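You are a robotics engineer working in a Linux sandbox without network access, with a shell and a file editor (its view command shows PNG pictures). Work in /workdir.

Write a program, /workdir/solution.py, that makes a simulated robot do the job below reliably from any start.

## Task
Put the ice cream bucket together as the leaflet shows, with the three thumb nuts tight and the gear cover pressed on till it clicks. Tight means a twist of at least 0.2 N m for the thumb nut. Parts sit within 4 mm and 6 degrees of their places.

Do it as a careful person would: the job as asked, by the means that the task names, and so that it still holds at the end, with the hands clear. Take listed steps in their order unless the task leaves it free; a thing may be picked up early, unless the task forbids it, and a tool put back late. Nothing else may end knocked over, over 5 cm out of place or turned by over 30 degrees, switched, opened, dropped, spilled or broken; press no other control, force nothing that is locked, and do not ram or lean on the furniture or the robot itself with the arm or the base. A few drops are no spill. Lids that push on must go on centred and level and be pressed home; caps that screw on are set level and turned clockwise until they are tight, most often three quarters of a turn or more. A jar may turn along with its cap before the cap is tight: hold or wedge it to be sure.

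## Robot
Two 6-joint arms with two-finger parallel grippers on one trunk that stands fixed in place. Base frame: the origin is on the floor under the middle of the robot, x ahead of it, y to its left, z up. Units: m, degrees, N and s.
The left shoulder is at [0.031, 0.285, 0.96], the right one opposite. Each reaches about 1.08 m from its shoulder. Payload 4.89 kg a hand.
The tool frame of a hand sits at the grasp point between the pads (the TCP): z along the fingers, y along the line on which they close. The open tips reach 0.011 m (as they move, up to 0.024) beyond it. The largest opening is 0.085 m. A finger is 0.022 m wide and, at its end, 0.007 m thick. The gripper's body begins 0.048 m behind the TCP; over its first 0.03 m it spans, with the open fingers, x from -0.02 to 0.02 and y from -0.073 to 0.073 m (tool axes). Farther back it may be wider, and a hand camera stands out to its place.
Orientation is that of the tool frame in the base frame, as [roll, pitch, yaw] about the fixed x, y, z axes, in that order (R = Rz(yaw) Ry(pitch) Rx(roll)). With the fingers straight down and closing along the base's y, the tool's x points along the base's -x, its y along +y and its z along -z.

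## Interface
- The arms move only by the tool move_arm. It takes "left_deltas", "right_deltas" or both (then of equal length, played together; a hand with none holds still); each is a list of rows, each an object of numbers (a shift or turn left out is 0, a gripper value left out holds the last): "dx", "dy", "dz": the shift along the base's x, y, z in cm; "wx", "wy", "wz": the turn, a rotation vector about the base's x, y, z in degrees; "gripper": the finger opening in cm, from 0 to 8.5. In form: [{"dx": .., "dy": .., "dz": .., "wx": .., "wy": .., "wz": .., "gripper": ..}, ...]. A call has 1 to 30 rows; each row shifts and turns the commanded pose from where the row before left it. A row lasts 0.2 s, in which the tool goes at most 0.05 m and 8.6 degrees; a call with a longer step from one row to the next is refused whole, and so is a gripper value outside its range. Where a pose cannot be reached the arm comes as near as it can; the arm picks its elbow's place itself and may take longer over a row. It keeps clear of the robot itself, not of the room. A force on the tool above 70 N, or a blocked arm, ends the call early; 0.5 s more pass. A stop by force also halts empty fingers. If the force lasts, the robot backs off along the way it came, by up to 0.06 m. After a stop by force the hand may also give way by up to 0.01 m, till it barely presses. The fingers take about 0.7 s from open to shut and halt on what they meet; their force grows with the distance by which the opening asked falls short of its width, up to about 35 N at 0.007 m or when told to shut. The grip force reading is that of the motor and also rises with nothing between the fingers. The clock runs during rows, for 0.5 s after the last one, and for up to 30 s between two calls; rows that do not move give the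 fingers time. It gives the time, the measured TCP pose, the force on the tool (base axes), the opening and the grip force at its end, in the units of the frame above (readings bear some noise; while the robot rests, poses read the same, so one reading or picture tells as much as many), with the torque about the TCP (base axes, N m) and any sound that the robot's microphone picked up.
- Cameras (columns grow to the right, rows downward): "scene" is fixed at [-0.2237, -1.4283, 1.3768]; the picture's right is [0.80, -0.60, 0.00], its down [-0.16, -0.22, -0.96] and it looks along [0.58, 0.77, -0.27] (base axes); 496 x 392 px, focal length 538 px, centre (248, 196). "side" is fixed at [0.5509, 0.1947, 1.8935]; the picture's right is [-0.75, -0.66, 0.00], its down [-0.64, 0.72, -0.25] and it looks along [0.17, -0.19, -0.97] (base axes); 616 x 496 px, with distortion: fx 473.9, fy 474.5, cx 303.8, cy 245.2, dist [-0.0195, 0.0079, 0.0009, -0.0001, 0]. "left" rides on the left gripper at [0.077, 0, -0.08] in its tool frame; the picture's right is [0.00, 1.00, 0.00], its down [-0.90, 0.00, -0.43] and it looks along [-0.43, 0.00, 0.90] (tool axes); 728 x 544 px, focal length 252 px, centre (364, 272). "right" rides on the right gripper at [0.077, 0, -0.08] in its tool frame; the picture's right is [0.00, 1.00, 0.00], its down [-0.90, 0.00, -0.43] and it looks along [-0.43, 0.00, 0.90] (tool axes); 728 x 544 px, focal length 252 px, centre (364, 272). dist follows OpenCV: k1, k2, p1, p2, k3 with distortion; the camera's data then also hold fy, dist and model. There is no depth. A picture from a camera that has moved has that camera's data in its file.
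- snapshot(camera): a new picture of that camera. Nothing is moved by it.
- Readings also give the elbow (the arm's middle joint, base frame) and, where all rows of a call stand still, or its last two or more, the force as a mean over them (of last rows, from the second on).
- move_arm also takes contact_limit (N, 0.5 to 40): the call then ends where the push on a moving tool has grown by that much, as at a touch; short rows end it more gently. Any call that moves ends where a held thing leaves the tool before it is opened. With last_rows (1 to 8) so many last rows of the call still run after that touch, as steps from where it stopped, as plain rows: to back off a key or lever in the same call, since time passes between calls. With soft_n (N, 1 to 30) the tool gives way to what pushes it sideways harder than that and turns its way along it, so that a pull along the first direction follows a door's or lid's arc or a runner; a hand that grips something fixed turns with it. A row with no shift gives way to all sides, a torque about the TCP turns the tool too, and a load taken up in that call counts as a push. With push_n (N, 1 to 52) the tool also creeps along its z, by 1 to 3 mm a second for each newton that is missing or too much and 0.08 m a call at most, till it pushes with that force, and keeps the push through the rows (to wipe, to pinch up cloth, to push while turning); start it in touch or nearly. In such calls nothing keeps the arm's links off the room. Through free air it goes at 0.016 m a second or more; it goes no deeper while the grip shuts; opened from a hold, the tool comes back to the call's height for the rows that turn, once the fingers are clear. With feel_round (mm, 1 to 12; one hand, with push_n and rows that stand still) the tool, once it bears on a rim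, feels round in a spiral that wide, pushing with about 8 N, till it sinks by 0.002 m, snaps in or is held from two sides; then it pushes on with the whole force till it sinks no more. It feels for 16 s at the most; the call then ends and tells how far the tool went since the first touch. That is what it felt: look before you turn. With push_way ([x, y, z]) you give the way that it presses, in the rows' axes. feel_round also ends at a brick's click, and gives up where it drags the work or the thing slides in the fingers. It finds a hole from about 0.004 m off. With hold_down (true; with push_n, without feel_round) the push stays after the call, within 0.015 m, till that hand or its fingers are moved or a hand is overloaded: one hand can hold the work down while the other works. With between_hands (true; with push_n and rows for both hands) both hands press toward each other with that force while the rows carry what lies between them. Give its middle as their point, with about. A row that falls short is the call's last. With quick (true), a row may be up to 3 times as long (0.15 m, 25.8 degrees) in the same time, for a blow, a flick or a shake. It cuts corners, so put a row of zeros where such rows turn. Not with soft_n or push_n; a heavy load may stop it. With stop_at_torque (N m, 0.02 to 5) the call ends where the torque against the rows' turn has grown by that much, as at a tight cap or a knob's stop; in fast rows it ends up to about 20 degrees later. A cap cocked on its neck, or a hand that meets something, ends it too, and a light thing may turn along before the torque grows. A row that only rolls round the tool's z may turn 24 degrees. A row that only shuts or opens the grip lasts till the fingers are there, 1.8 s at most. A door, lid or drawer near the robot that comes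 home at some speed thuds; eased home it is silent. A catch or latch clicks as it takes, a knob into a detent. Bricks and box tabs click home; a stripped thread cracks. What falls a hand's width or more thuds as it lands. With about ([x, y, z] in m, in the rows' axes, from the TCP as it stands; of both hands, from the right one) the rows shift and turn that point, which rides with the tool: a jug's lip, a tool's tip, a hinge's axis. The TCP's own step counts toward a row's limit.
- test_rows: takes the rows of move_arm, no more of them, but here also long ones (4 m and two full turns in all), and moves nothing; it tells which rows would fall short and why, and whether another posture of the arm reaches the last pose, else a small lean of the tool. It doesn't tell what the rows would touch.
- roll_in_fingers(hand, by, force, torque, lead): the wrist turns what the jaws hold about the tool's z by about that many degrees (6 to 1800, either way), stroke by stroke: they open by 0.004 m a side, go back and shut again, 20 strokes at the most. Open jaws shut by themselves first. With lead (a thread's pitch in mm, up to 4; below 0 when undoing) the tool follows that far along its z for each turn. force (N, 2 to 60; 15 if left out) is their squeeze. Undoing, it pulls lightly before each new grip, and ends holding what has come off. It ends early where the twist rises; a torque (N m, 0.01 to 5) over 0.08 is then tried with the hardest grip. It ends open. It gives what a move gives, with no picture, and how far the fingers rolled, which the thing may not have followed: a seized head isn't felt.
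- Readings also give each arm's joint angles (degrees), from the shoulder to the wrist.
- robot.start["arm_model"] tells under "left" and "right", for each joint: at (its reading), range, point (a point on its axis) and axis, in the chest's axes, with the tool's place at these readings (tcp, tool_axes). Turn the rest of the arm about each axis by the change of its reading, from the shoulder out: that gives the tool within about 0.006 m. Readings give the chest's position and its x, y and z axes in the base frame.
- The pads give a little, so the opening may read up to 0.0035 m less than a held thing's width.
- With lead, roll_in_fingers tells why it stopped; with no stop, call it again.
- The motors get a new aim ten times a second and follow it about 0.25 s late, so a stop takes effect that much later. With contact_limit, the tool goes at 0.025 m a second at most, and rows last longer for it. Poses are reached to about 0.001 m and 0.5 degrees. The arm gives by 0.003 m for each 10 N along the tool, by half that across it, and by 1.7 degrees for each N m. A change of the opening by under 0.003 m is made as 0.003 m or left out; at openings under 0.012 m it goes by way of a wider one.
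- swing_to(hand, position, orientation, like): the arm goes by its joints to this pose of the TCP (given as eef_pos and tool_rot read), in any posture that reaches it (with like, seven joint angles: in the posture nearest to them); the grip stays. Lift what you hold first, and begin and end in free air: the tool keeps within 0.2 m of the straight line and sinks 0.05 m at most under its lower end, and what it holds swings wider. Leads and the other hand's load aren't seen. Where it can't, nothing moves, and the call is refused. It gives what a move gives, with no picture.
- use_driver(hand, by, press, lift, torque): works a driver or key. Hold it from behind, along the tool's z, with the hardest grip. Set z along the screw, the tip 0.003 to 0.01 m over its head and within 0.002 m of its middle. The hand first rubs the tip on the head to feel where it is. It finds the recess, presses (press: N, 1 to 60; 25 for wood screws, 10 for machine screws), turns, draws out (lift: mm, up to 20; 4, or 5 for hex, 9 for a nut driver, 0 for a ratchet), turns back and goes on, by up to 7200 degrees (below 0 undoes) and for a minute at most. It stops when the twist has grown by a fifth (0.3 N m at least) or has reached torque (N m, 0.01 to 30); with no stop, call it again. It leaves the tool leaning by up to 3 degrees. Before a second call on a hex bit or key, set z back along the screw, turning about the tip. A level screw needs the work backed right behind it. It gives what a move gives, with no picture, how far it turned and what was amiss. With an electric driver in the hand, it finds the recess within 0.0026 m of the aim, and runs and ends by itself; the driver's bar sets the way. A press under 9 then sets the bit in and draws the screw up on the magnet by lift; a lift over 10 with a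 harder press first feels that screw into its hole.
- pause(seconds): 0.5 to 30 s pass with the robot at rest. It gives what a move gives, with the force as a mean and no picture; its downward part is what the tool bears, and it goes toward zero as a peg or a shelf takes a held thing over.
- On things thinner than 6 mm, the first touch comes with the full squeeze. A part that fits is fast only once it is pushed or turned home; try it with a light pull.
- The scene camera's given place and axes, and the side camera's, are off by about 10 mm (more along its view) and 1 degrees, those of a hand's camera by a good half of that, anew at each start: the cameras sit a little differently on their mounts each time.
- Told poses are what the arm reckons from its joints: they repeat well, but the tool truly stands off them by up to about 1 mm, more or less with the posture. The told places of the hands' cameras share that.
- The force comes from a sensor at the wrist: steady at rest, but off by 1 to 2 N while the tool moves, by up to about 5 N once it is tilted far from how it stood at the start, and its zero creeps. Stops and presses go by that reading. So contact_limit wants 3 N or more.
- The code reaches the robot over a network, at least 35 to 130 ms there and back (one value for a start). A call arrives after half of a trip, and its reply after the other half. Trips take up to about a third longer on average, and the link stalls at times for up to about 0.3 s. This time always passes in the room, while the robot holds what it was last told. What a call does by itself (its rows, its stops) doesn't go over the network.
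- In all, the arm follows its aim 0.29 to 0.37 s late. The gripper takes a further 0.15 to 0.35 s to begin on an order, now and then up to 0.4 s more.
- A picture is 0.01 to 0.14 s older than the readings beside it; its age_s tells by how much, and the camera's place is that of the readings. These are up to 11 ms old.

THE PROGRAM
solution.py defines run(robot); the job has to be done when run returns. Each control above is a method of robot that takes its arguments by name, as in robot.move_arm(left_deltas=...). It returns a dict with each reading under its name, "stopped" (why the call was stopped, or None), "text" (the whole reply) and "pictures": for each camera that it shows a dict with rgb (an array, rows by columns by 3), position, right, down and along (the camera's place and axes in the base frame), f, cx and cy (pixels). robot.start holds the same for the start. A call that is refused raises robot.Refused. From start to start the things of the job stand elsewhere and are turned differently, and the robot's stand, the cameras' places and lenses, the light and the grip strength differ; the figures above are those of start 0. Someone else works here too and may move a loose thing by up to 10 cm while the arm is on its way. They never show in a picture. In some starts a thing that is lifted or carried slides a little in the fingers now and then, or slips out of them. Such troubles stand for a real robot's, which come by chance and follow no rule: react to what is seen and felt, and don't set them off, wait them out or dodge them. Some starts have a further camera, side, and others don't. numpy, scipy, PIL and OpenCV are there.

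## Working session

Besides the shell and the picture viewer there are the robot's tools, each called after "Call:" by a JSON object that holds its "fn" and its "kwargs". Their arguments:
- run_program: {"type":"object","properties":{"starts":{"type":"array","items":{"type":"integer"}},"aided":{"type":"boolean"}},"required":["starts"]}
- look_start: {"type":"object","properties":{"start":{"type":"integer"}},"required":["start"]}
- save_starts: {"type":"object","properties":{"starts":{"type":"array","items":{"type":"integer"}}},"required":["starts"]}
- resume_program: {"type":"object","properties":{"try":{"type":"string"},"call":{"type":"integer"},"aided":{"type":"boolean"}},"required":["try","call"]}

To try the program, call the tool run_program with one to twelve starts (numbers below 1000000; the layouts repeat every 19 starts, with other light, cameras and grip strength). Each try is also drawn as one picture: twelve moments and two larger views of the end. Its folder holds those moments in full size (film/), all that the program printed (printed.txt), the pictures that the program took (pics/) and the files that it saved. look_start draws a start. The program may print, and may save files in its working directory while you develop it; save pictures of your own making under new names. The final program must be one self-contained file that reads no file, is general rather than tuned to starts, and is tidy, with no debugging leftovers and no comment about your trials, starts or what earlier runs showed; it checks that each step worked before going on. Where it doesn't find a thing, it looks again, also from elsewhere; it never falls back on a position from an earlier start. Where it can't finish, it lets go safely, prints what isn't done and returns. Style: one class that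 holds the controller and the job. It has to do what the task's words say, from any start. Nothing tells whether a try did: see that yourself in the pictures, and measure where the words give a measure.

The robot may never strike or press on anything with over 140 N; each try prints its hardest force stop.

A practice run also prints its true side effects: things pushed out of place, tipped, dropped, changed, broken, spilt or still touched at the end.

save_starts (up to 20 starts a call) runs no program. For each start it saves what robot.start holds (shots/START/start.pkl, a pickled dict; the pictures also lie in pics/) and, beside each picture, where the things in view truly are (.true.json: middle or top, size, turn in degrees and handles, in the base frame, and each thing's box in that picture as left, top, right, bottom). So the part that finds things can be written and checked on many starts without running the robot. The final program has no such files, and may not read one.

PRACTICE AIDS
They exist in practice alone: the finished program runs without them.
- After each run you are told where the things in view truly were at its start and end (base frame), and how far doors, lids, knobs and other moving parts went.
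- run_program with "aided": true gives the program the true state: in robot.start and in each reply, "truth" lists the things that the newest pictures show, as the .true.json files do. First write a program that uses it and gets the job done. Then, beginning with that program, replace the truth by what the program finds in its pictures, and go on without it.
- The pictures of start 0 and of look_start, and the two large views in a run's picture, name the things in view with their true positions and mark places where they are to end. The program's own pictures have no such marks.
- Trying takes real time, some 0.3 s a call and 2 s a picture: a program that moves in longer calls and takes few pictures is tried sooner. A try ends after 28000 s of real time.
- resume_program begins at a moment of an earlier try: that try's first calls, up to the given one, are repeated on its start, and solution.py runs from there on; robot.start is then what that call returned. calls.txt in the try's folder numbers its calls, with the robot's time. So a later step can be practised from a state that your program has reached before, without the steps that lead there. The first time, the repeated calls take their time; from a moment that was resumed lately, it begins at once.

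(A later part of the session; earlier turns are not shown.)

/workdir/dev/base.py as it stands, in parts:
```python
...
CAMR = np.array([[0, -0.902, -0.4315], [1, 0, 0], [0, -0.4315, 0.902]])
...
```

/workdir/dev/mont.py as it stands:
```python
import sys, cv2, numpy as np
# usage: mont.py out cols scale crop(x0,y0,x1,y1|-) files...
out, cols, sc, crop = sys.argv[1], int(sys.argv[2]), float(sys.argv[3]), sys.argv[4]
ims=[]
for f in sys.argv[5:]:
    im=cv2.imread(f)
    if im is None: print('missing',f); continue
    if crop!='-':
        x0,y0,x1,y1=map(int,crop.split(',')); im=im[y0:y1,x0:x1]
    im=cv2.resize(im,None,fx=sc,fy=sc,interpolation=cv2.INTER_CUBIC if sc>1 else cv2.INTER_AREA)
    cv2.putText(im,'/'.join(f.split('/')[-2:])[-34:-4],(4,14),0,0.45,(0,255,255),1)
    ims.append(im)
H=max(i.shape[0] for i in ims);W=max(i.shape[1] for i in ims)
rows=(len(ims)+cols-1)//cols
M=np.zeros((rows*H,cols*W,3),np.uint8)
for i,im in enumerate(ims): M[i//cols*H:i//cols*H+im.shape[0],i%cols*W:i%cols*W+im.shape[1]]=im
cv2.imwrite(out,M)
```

View /workdir/pics/a.png

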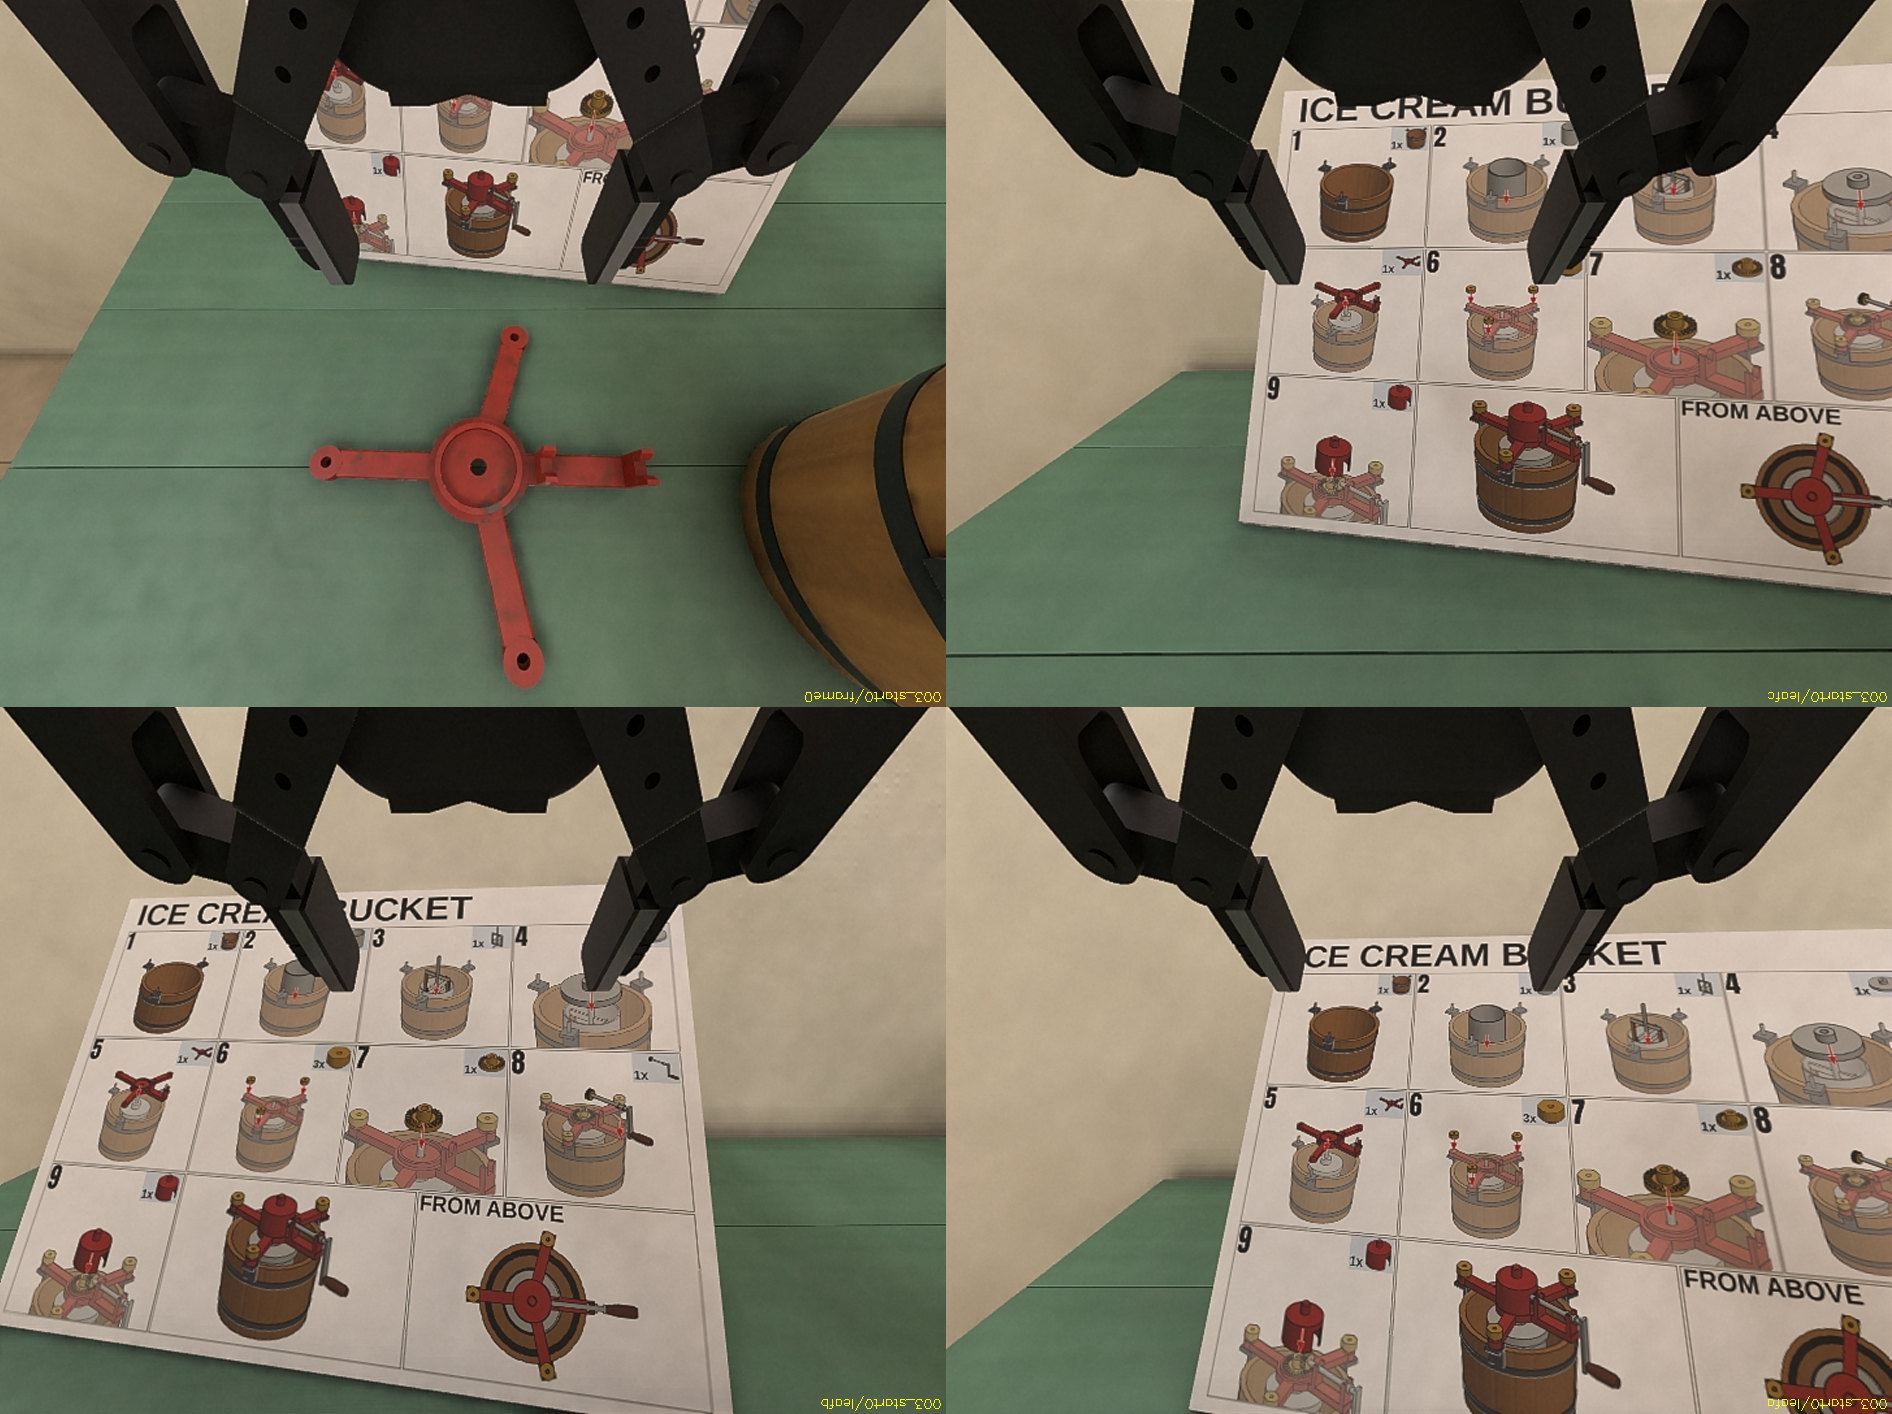

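View /workdir/pics/b.png

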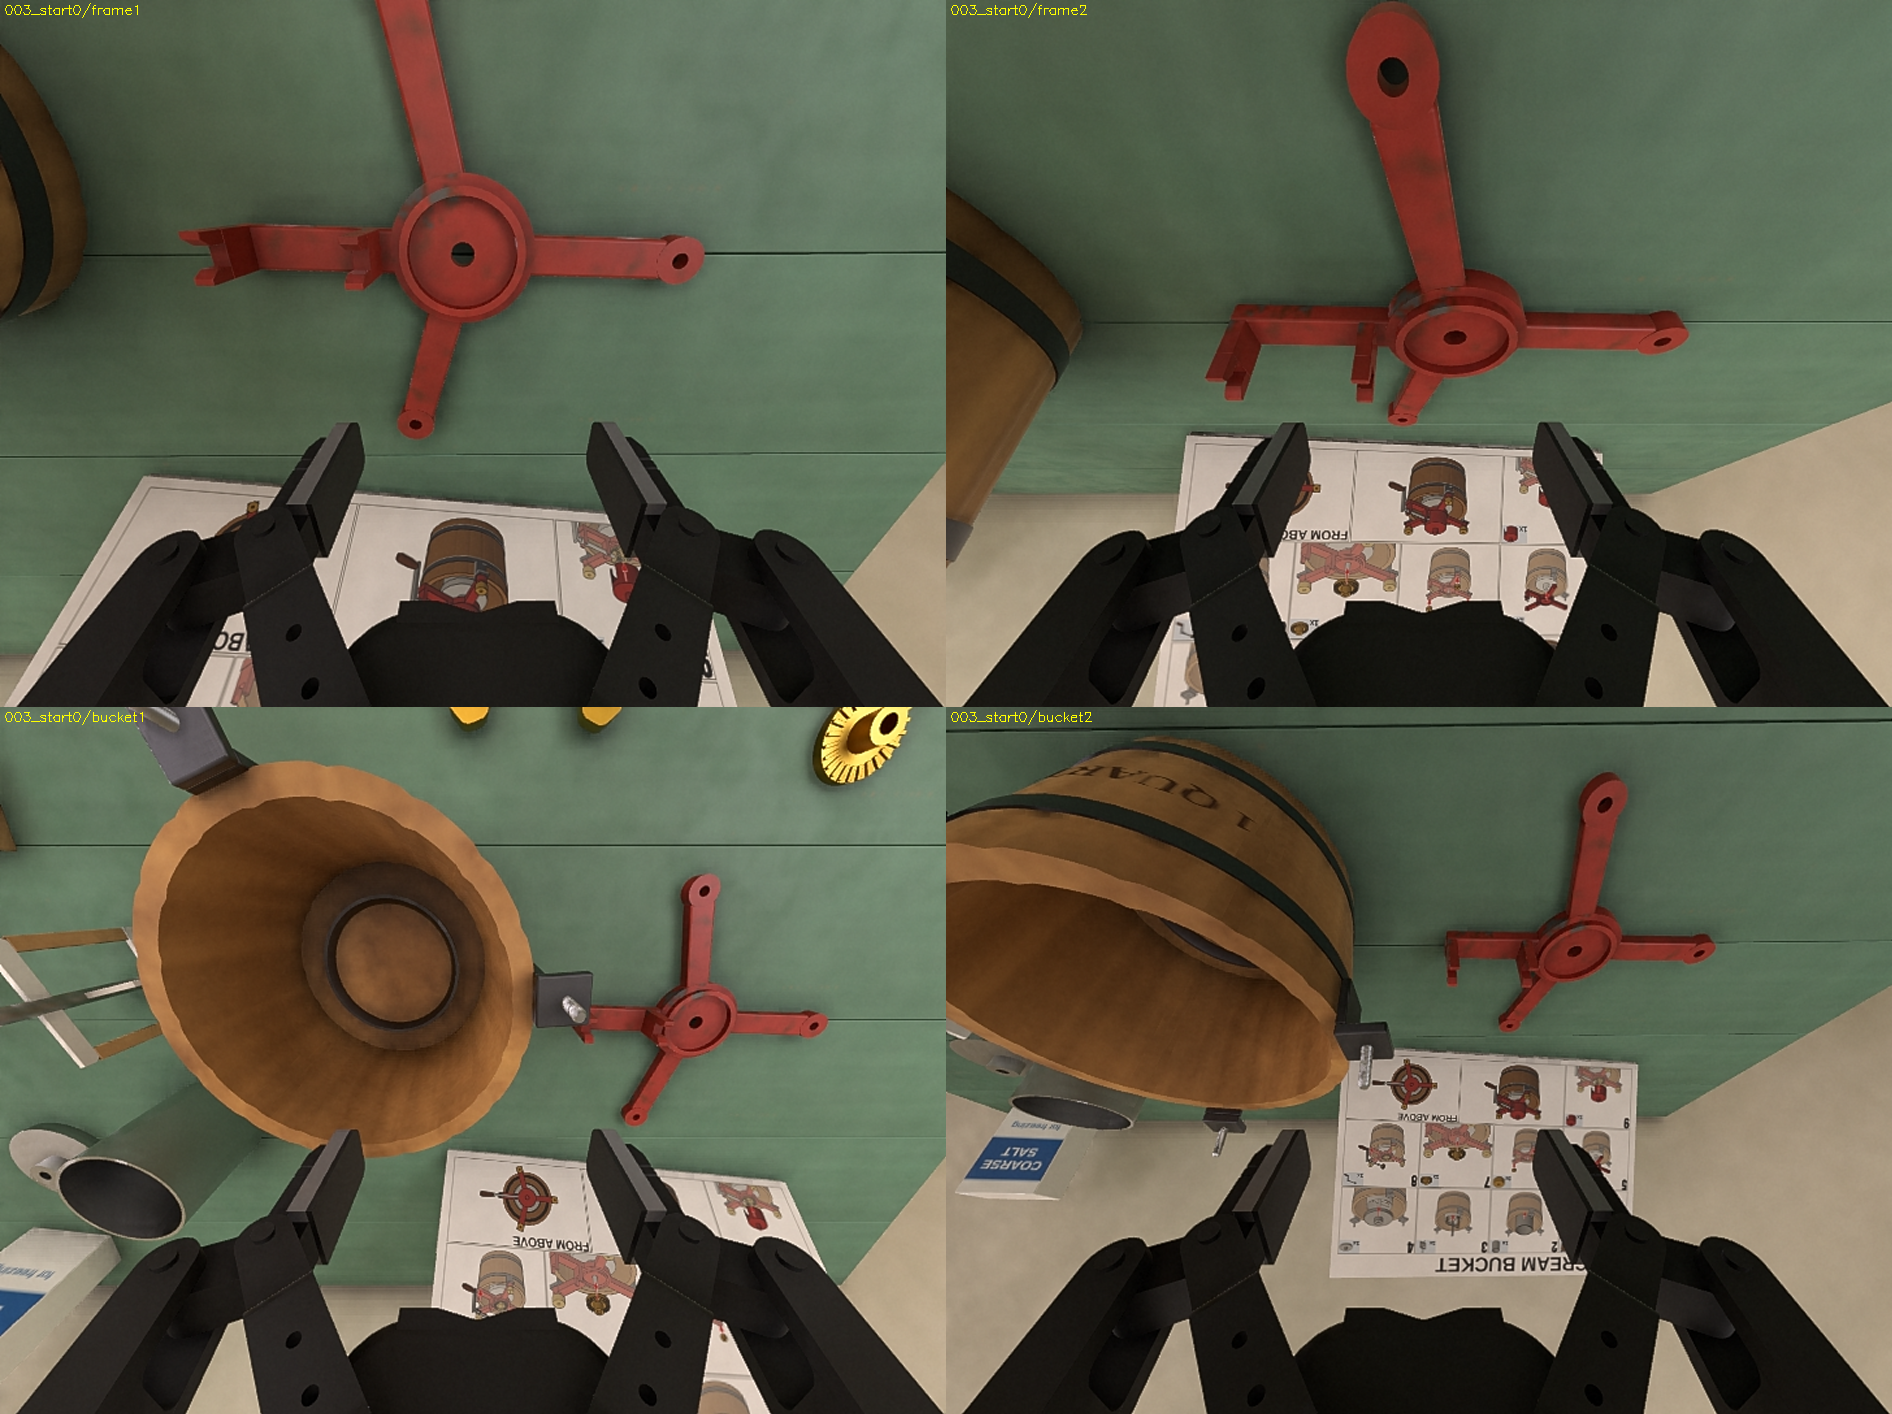

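View /workdir/pics/c.png

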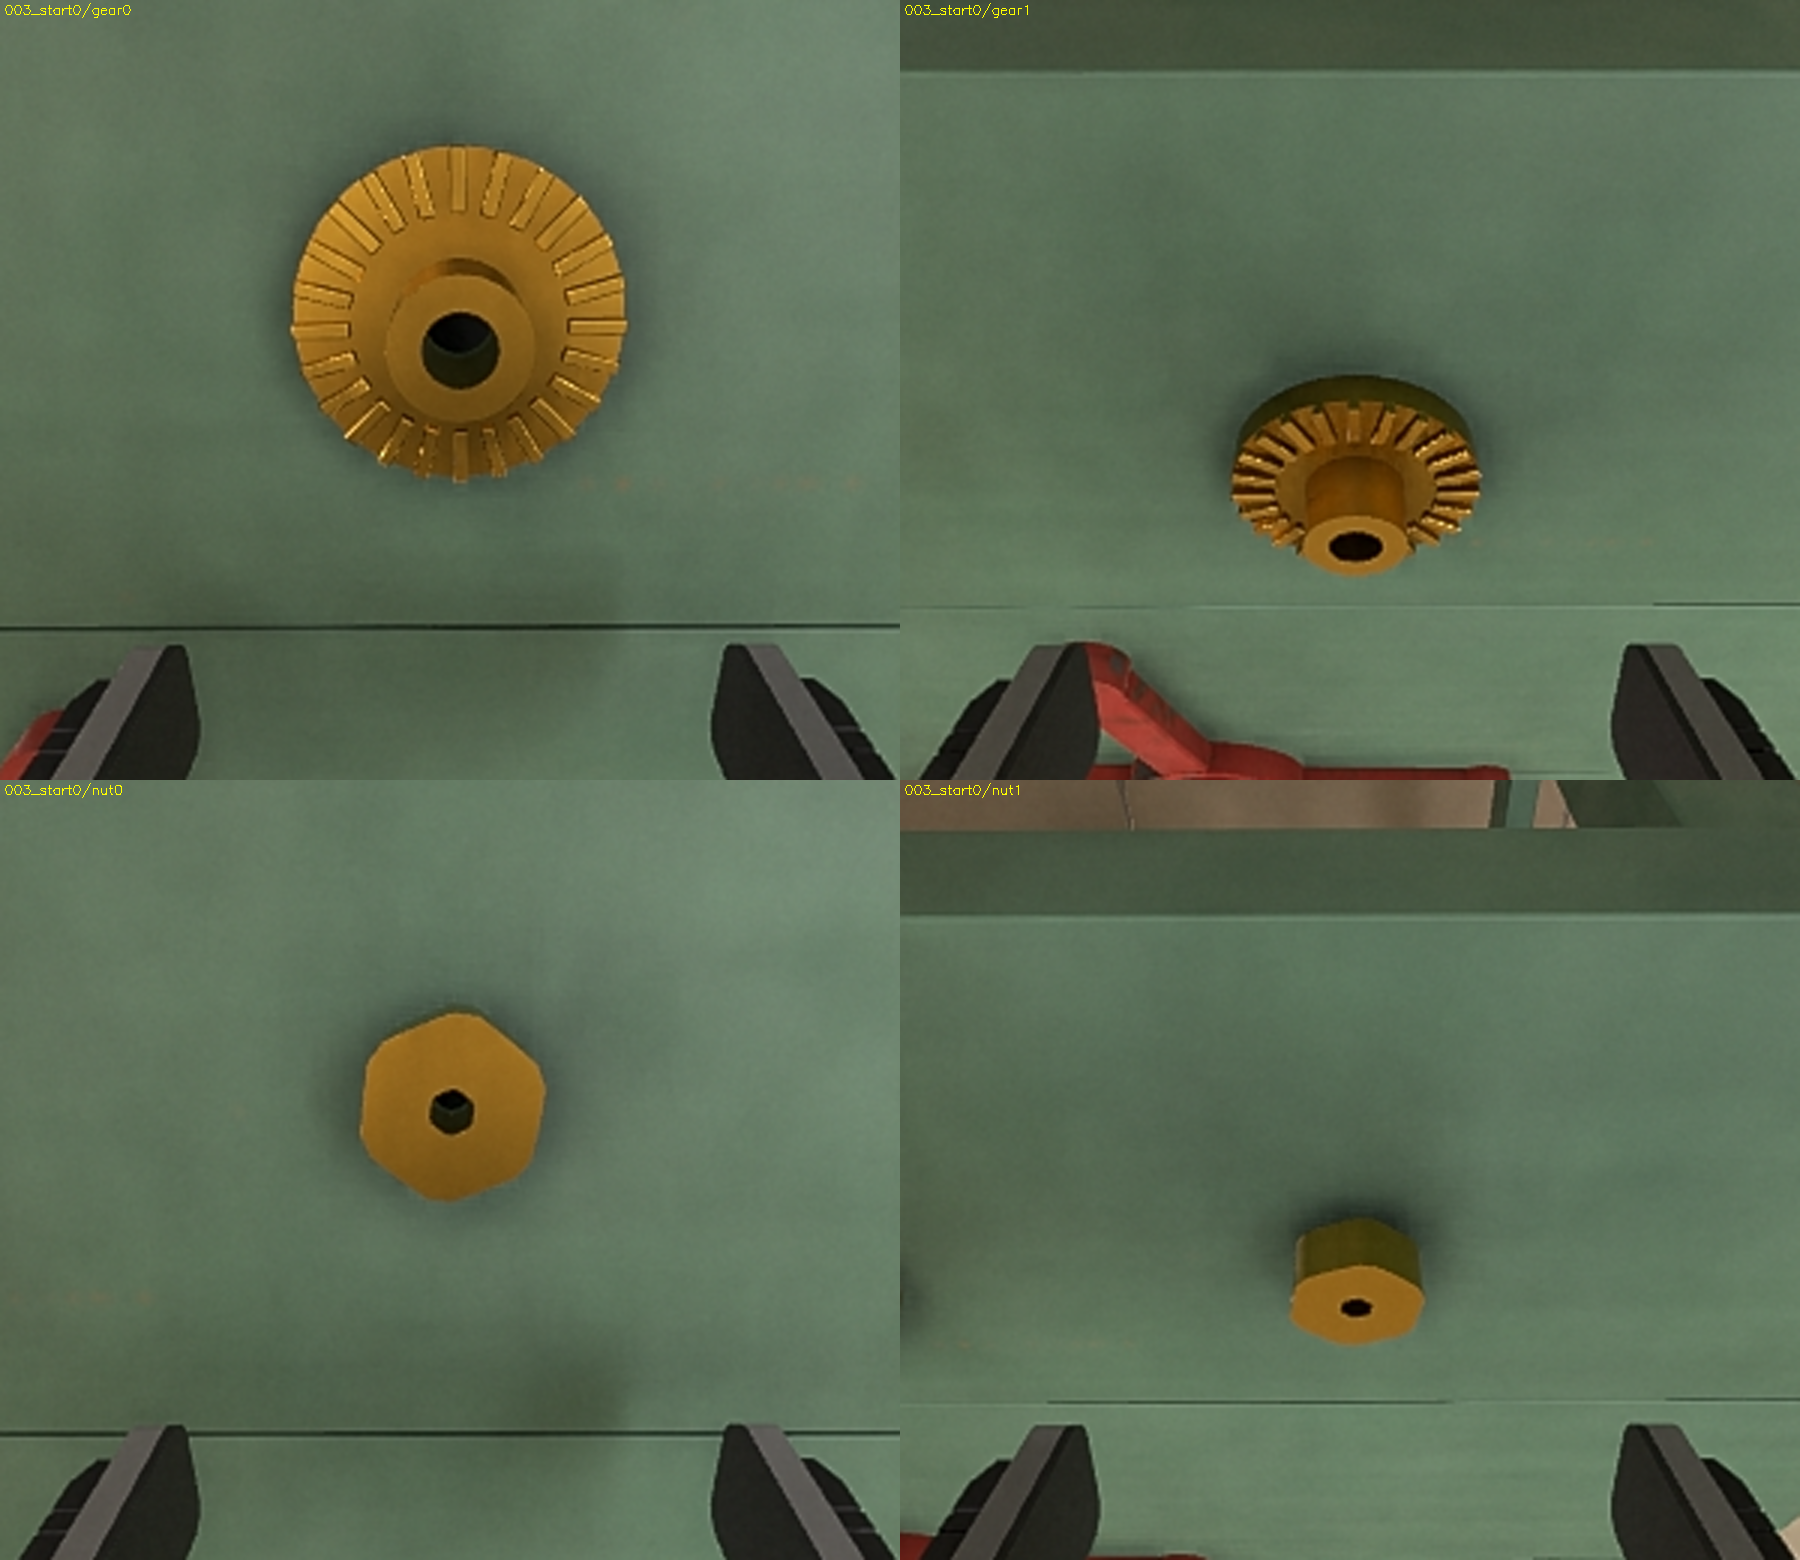

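```bash
cd /workdir && R=runs/003_start0; python3 dev/mont.py pics/a.png 2 1.3 - $R/crank0.png $R/crank1.png $R/crank2.png $R/cover0.png;  python3 dev/mont.py pics/b.png 2 1.3 - $R/dasher0.png $R/dasher1.png $R/can0.png $R/lid0.png; cat $R/printed.txt | cut -c1-170 | head -50
```

```text
go left [0.7  0.25 1.1 ] -> [0.6998 0.2506 1.1005] [-179.9, -0.1, -180.0] F [0.3, -1.0, -0.1] T [0.11, 0.01, -0.01] gap 0.0851 t 1.7 
leafa (array([ -0.28307766,  60.26630728,  45.90249163, 156.56662792,
        89.78189103,  -0.18044832]), 0.7524338761802659)
go left [1.0564 0.29   0.9844] -> [1.0562 0.2893 0.9833] [180.0, 50.5, -179.8] F [-0.1, -1.4, 0.4] T [0.11, -0.01, 0.15] gap 0.0851 t 4.5 
leafb (array([ 11.53398459,  67.1251285 ,  34.35053983, 148.62854726,
        98.5093715 ,   7.81496333]), 0.7806274515080444)
go left [1.039  0.12   0.9578] -> [1.0388 0.1197 0.9584] [179.9, 47.8, 179.8] F [-0.3, -1.4, 0.0] T [0.12, -0.01, 0.12] gap 0.0851 t 6.1 
leafc (array([ -0.97834174,  61.10354284,  48.03553358, 149.34162885,
        89.36845271,  -0.74721028]), 0.7463844245881952)
go left [1.0372 0.3    0.9166] -> [1.0368 0.3007 0.9166] [179.9, 40.5, 179.8] F [-0.3, -1.2, 0.3] T [0.1, -0.03, 0.1] gap 0.0851 t 8.0 
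go left [0.8  0.25 1.  ] -> [0.8009 0.25   0.9998] [179.9, -0.2, -180.0] F [0.5, -0.6, 0.0] T [0.1, 0.06, 0.0] gap 0.0851 t 10.0 
frame0 (array([ 2.81787652, 59.41789995, 32.66220457, 92.08010452, 90.        ,
        2.81787652]), 0.7840912413090598)
go left [0.91  0.244 0.92 ] -> [0.9092 0.2438 0.9198] [-179.8, -0.3, 180.0] F [-0.7, -0.6, -0.1] T [0.08, -0.1, 0.01] gap 0.0851 t 11.8 
frame1 (array([  2.81787652,  61.61090836,  40.17515414, 101.7860625 ,
        90.        ,   2.81787652]), 0.7673845676696804)
go left [0.91  0.244 0.84 ] -> [0.9102 0.244  0.8403] [179.8, 0.2, 180.0] F [-0.1, 0.1, -0.1] T [-0.01, -0.01, 0.0] gap 0.0851 t 13.2 
frame2 (array([  5.72739797,  44.98278246,  89.34159386, 163.64418812,
        92.81173475,   4.99171824]), 0.5814790066729215)
go left [0.8303 0.22   0.8249] -> [0.8299 0.2203 0.8251] [-179.8, 29.7, -179.9] F [0.4, -1.5, 0.3] T [0.18, 0.04, 0.11] gap 0.0851 t 14.9 
go left [0.7 0.3 0.9] -> [0.7007 0.3    0.9006] [-180.0, 0.0, -179.9] F [-0.1, -1.4, -0.5] T [0.19, -0.02, 0.0] gap 0.0851 t 16.6 
gear0 (array([ -0.8018326 ,  37.91531757,  96.28513269, 134.20045026,
        90.        ,  -0.8018326 ]), 0.5457210519533003)
go left [0.704 0.295 0.78 ] -> [0.7034 0.2945 0.7794] [179.9, -0.4, -180.0] F [0.4, -0.4, 0.4] T [0.05, 0.06, 0.0] gap 0.0851 t 17.9 
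gear1 (array([ -1.09822924,  28.99433896, 124.9437111 , 179.70853633,
        89.52247844,  -0.98899104]), 0.37873680647129876)
go left [0.636  0.295  0.8051] -> [0.636  0.2949 0.8051] [179.9, 26.0, -180.0] F [0.7, -1.1, -0.3] T [0.13, 0.05, 0.03] gap 0.0851 t 19.5 
nut0 (array([-12.70285866,  35.95086046, 100.06284775, 136.0137082 ,
        90.        , -12.70285866]), 0.5254231890049416)
go left [0.696 0.426 0.78 ] -> [0.6962 0.4263 0.7807] [-179.7, -0.3, 179.9] F [0.0, -0.8, 0.1] T [0.1, 0.0, 0.02] gap 0.0851 t 21.2 
nut1 (array([-17.57316697,  26.87424825, 129.03148401, 180.62412804,
        82.45608858, -15.9178845 ]), 0.3527849020920058)
go left [0.628  0.426  0.8051] -> [0.6278 0.4256 0.8049] [179.8, 26.0, 179.9] F [0.2, -1.6, 0.2] T [0.21, 0.02, 0.08] gap 0.0851 t 22.8 
go left [0.65 0.3  1.05] -> [0.6494 0.3004 1.0497] [179.7, -0.1, -179.8] F [0.4, -0.9, -0.4] T [0.12, 0.05, -0.01] gap 0.0851 t 25.1 
bucket0 (array([19.7111012 , 67.33915137,  0.        , 67.33915137, 90.        ,
       19.7111012 ]), 0.8357654383904021)
go left [0.835 0.    1.04 ] -> [0.8239 0.0186 1.0396] [-179.6, 0.1, -179.9] F [0.2, -0.2, -0.2] T [0.01, 0.01, -0.01] gap 0.0851 t 28.4 
bucket1 (array([17.82784742, 59.46324785, 26.72474346, 86.18799131, 90.        ,
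       17.82784742]), 0.794918652762495)
go left [0.835 0.03  0.96 ] -> [0.8351 0.0292 0.9599] [180.0, 0.4, -179.9] F [-0.5, -0.3, 0.3] T [0.04, -0.06, 0.01] gap 0.0851 t 30.5 
bucket2 (array([ 17.27640697,  32.94974035,  89.4600603 , 154.67485473,
        99.4268542 ,  14.54403709]), 0.5808863390332665)
go left [0.7712 0.1    0.9581] -> [0.7712 0.1005 0.9583] [179.8, 33.3, 179.6] F [0.0, -1.3, -0.3] T [0.13, -0.07, 0.1] gap 0.0851 t 32.4 
go left [0.55 0.3  1.05] -> [0.5497 0.3004 1.0506] [180.0, 0.1, -179.9] F [-0.2, -0.5, 0.1] T [0.08, -0.03, 0.0] gap 0.0851 t 34.7 
crank0 (array([-10.44132745,  24.50293447,  85.59860838, 110.10154285,
        90.        , -10.44132745]), 0.5998831962919995)
go right [ 0.718 -0.405  0.97 ] -> [ 0.7184 -0.405   0.9697] [-180.0, -0.1, -179.9] F [0.0, 0.0, 0.8] T [0.01, -0.01, -0.01] gap 0.0851 t 36.8 
crank1 (array([-10.44132745,  29.1196753 ,  91.43583787, 120.55551316,
        90.        , -10.44132745]), 0.5709114197434708)
go right [ 0.718 -0.405  0.89 ] -> [ 0.7172 -0.405   0.8912] [-180.0, 0.0, 180.0] F [0.4, -0.2, 0.7] T [0.04, 0.05, -0.01] gap 0.0851 t 38.0 
```

View /workdir/pics/a.png

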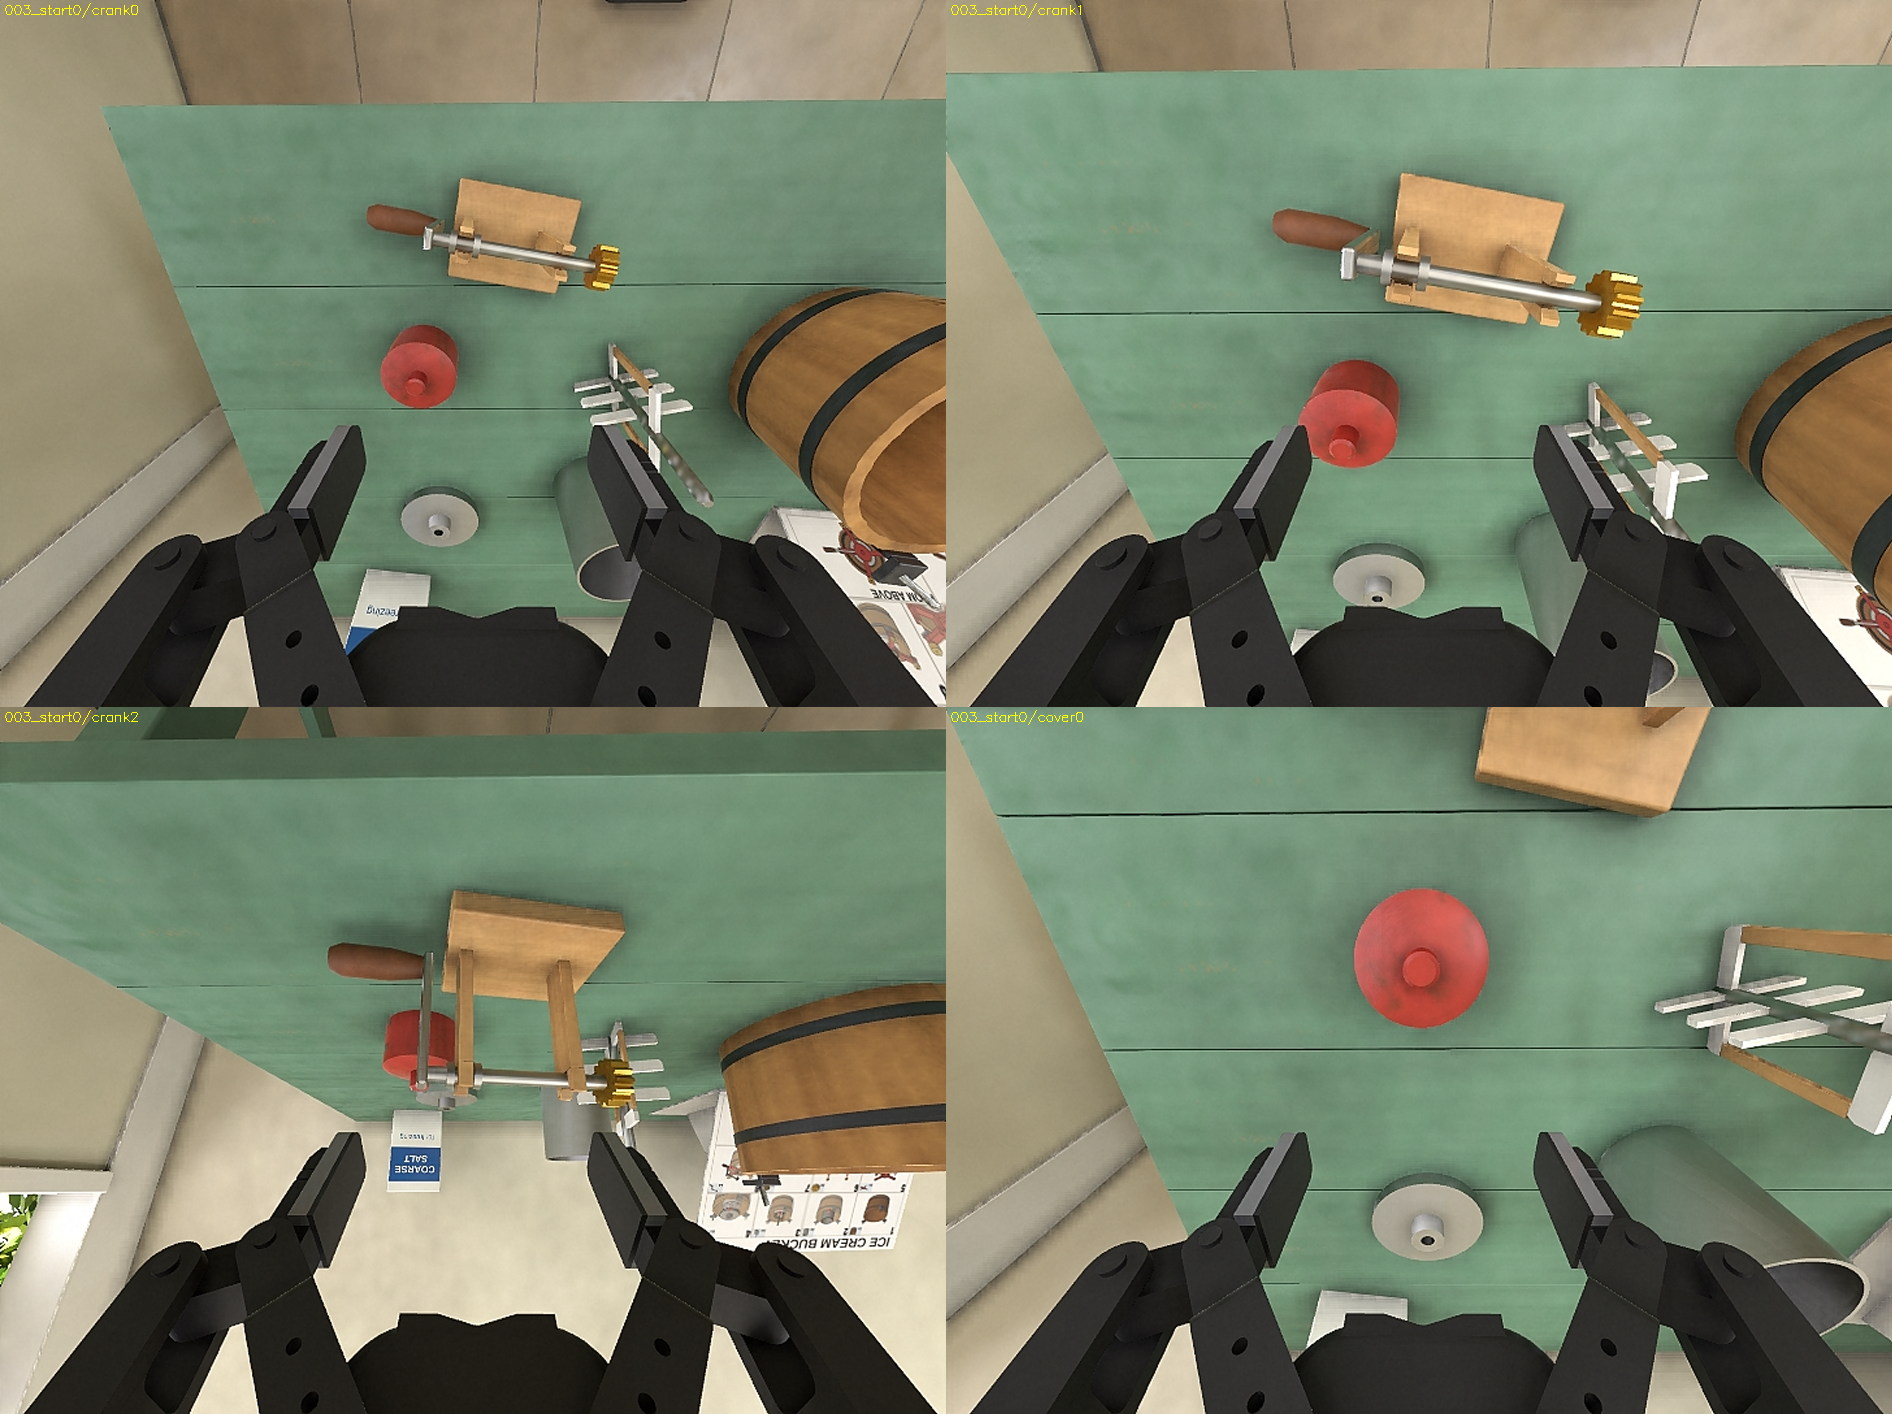

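View /workdir/pics/b.png

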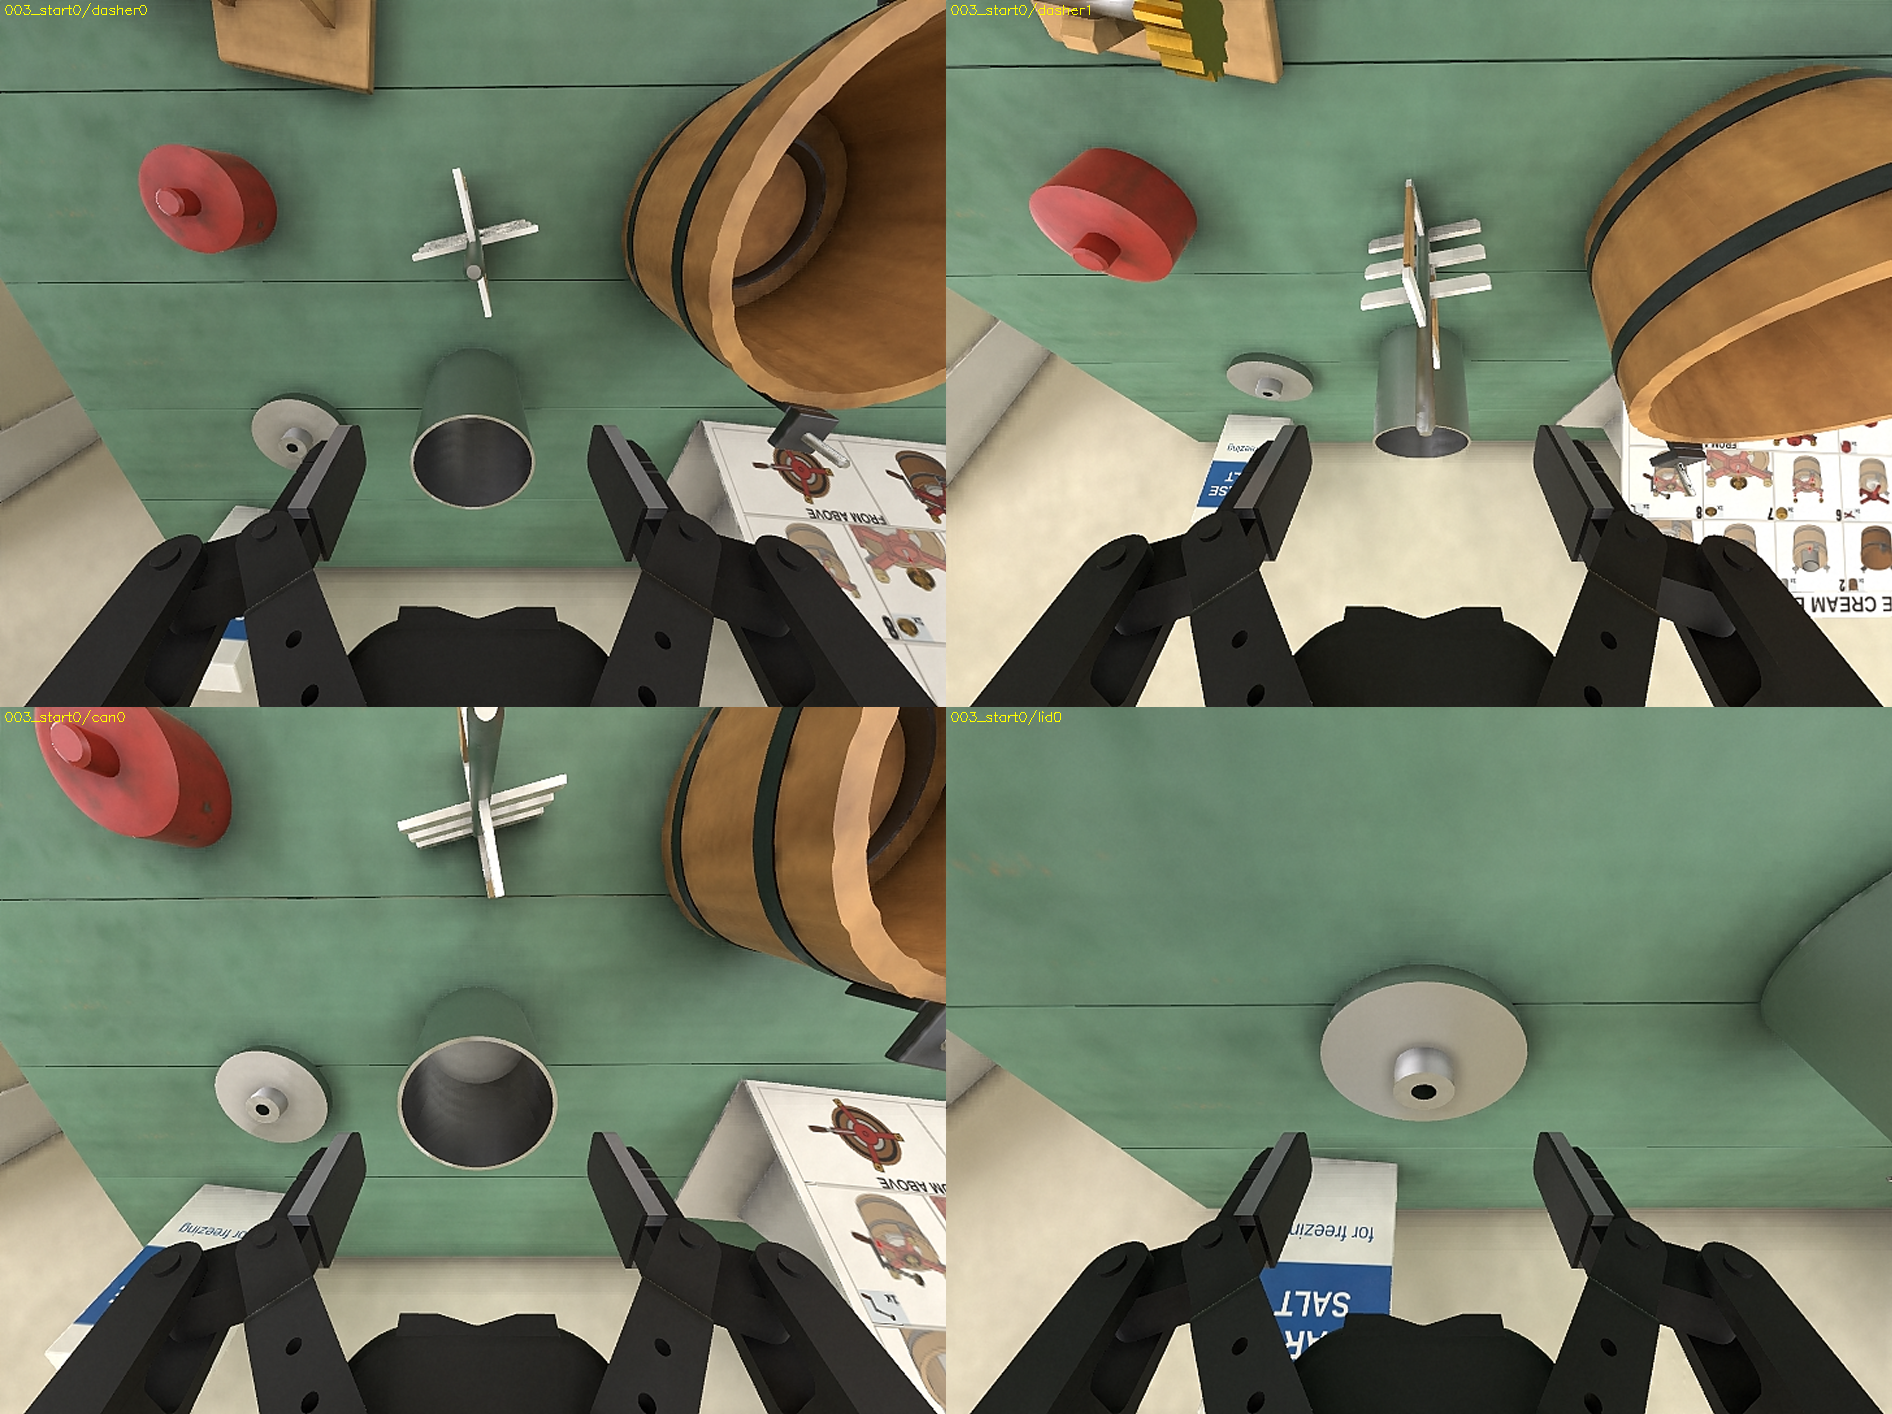

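```bash
cd /workdir && python3 - <<'EOF'
exec(open('dev/base.py').read())
np.set_printoptions(precision=2,suppress=True,linewidth=200)
for s in range(19):
  d=pickle.load(open(f'shots/{s}/start.pkl','rb'))
  for h in ('left','right'):
    p=d['pictures'][h]; R=Rot.from_euler('xyz',d[h+'_tool_rot'],degrees=True).as_matrix()
    C=np.c_[p['right'],p['down'],p['along']]
    g=p['rgb'].astype(float).mean(2)
    # fingertip tops and palm
    m=(p['rgb'].max(2)<60)
    row=m[335]; l=np.nonzero(row[240:300])[0]; r=np.nonzero(row[430:490])[0]
    col=np.nonzero(m[440:,320])[0]
    print(s,h,1000*R.T@(p['position']-np.array(d[h+'_eef_pos'])),Rot.from_matrix(CAMR.T@R.T@C).as_rotvec(degrees=True), l.max()+240 if len(l) else 0,r.min()+430 if len(r) else 0,col.min()+440, p['cx'],p['cy'],p['f'],'dist' in p)
EOF
python3 dev/mont.py pics/a.png 4 0.66 - $(for s in 1 2 3 4 5 6 7 8 9 10 11 12; do echo shots/$s/pics/000_right.png; done)
```

```text
0 left [ 78.3  -0.8 -80.3] [ 0.07 -0.04  0.02] 291 454 463 364.0 272.0 251.7 False
0 right [ 75.96   0.2  -79.03] [ 0.09 -0.01 -0.04] 276 464 467 364.0 272.0 251.7 False
1 left [ 78.36  -0.56 -80.44] [ 0.   -0.02  0.  ] 286 446 470 364.0 272.0 251.7 False
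1 right [ 76.5   0.3 -79.2] [ 0.02 -0.02  0.01] 264 457 512 364.0 272.0 251.7 False
2 left [ 77.66   1.26 -80.14] [0.04 0.06 0.04] 266 480 525 364.0 272.0 251.7 FalseTraceback (most recent call last):
  File "<stdin>", line 13, in <module>
    return umr_minimum(a, axis, None, out, keepdims, initial, where)
ValueError: zero-size array to reduction operation minimum which has no identity
```

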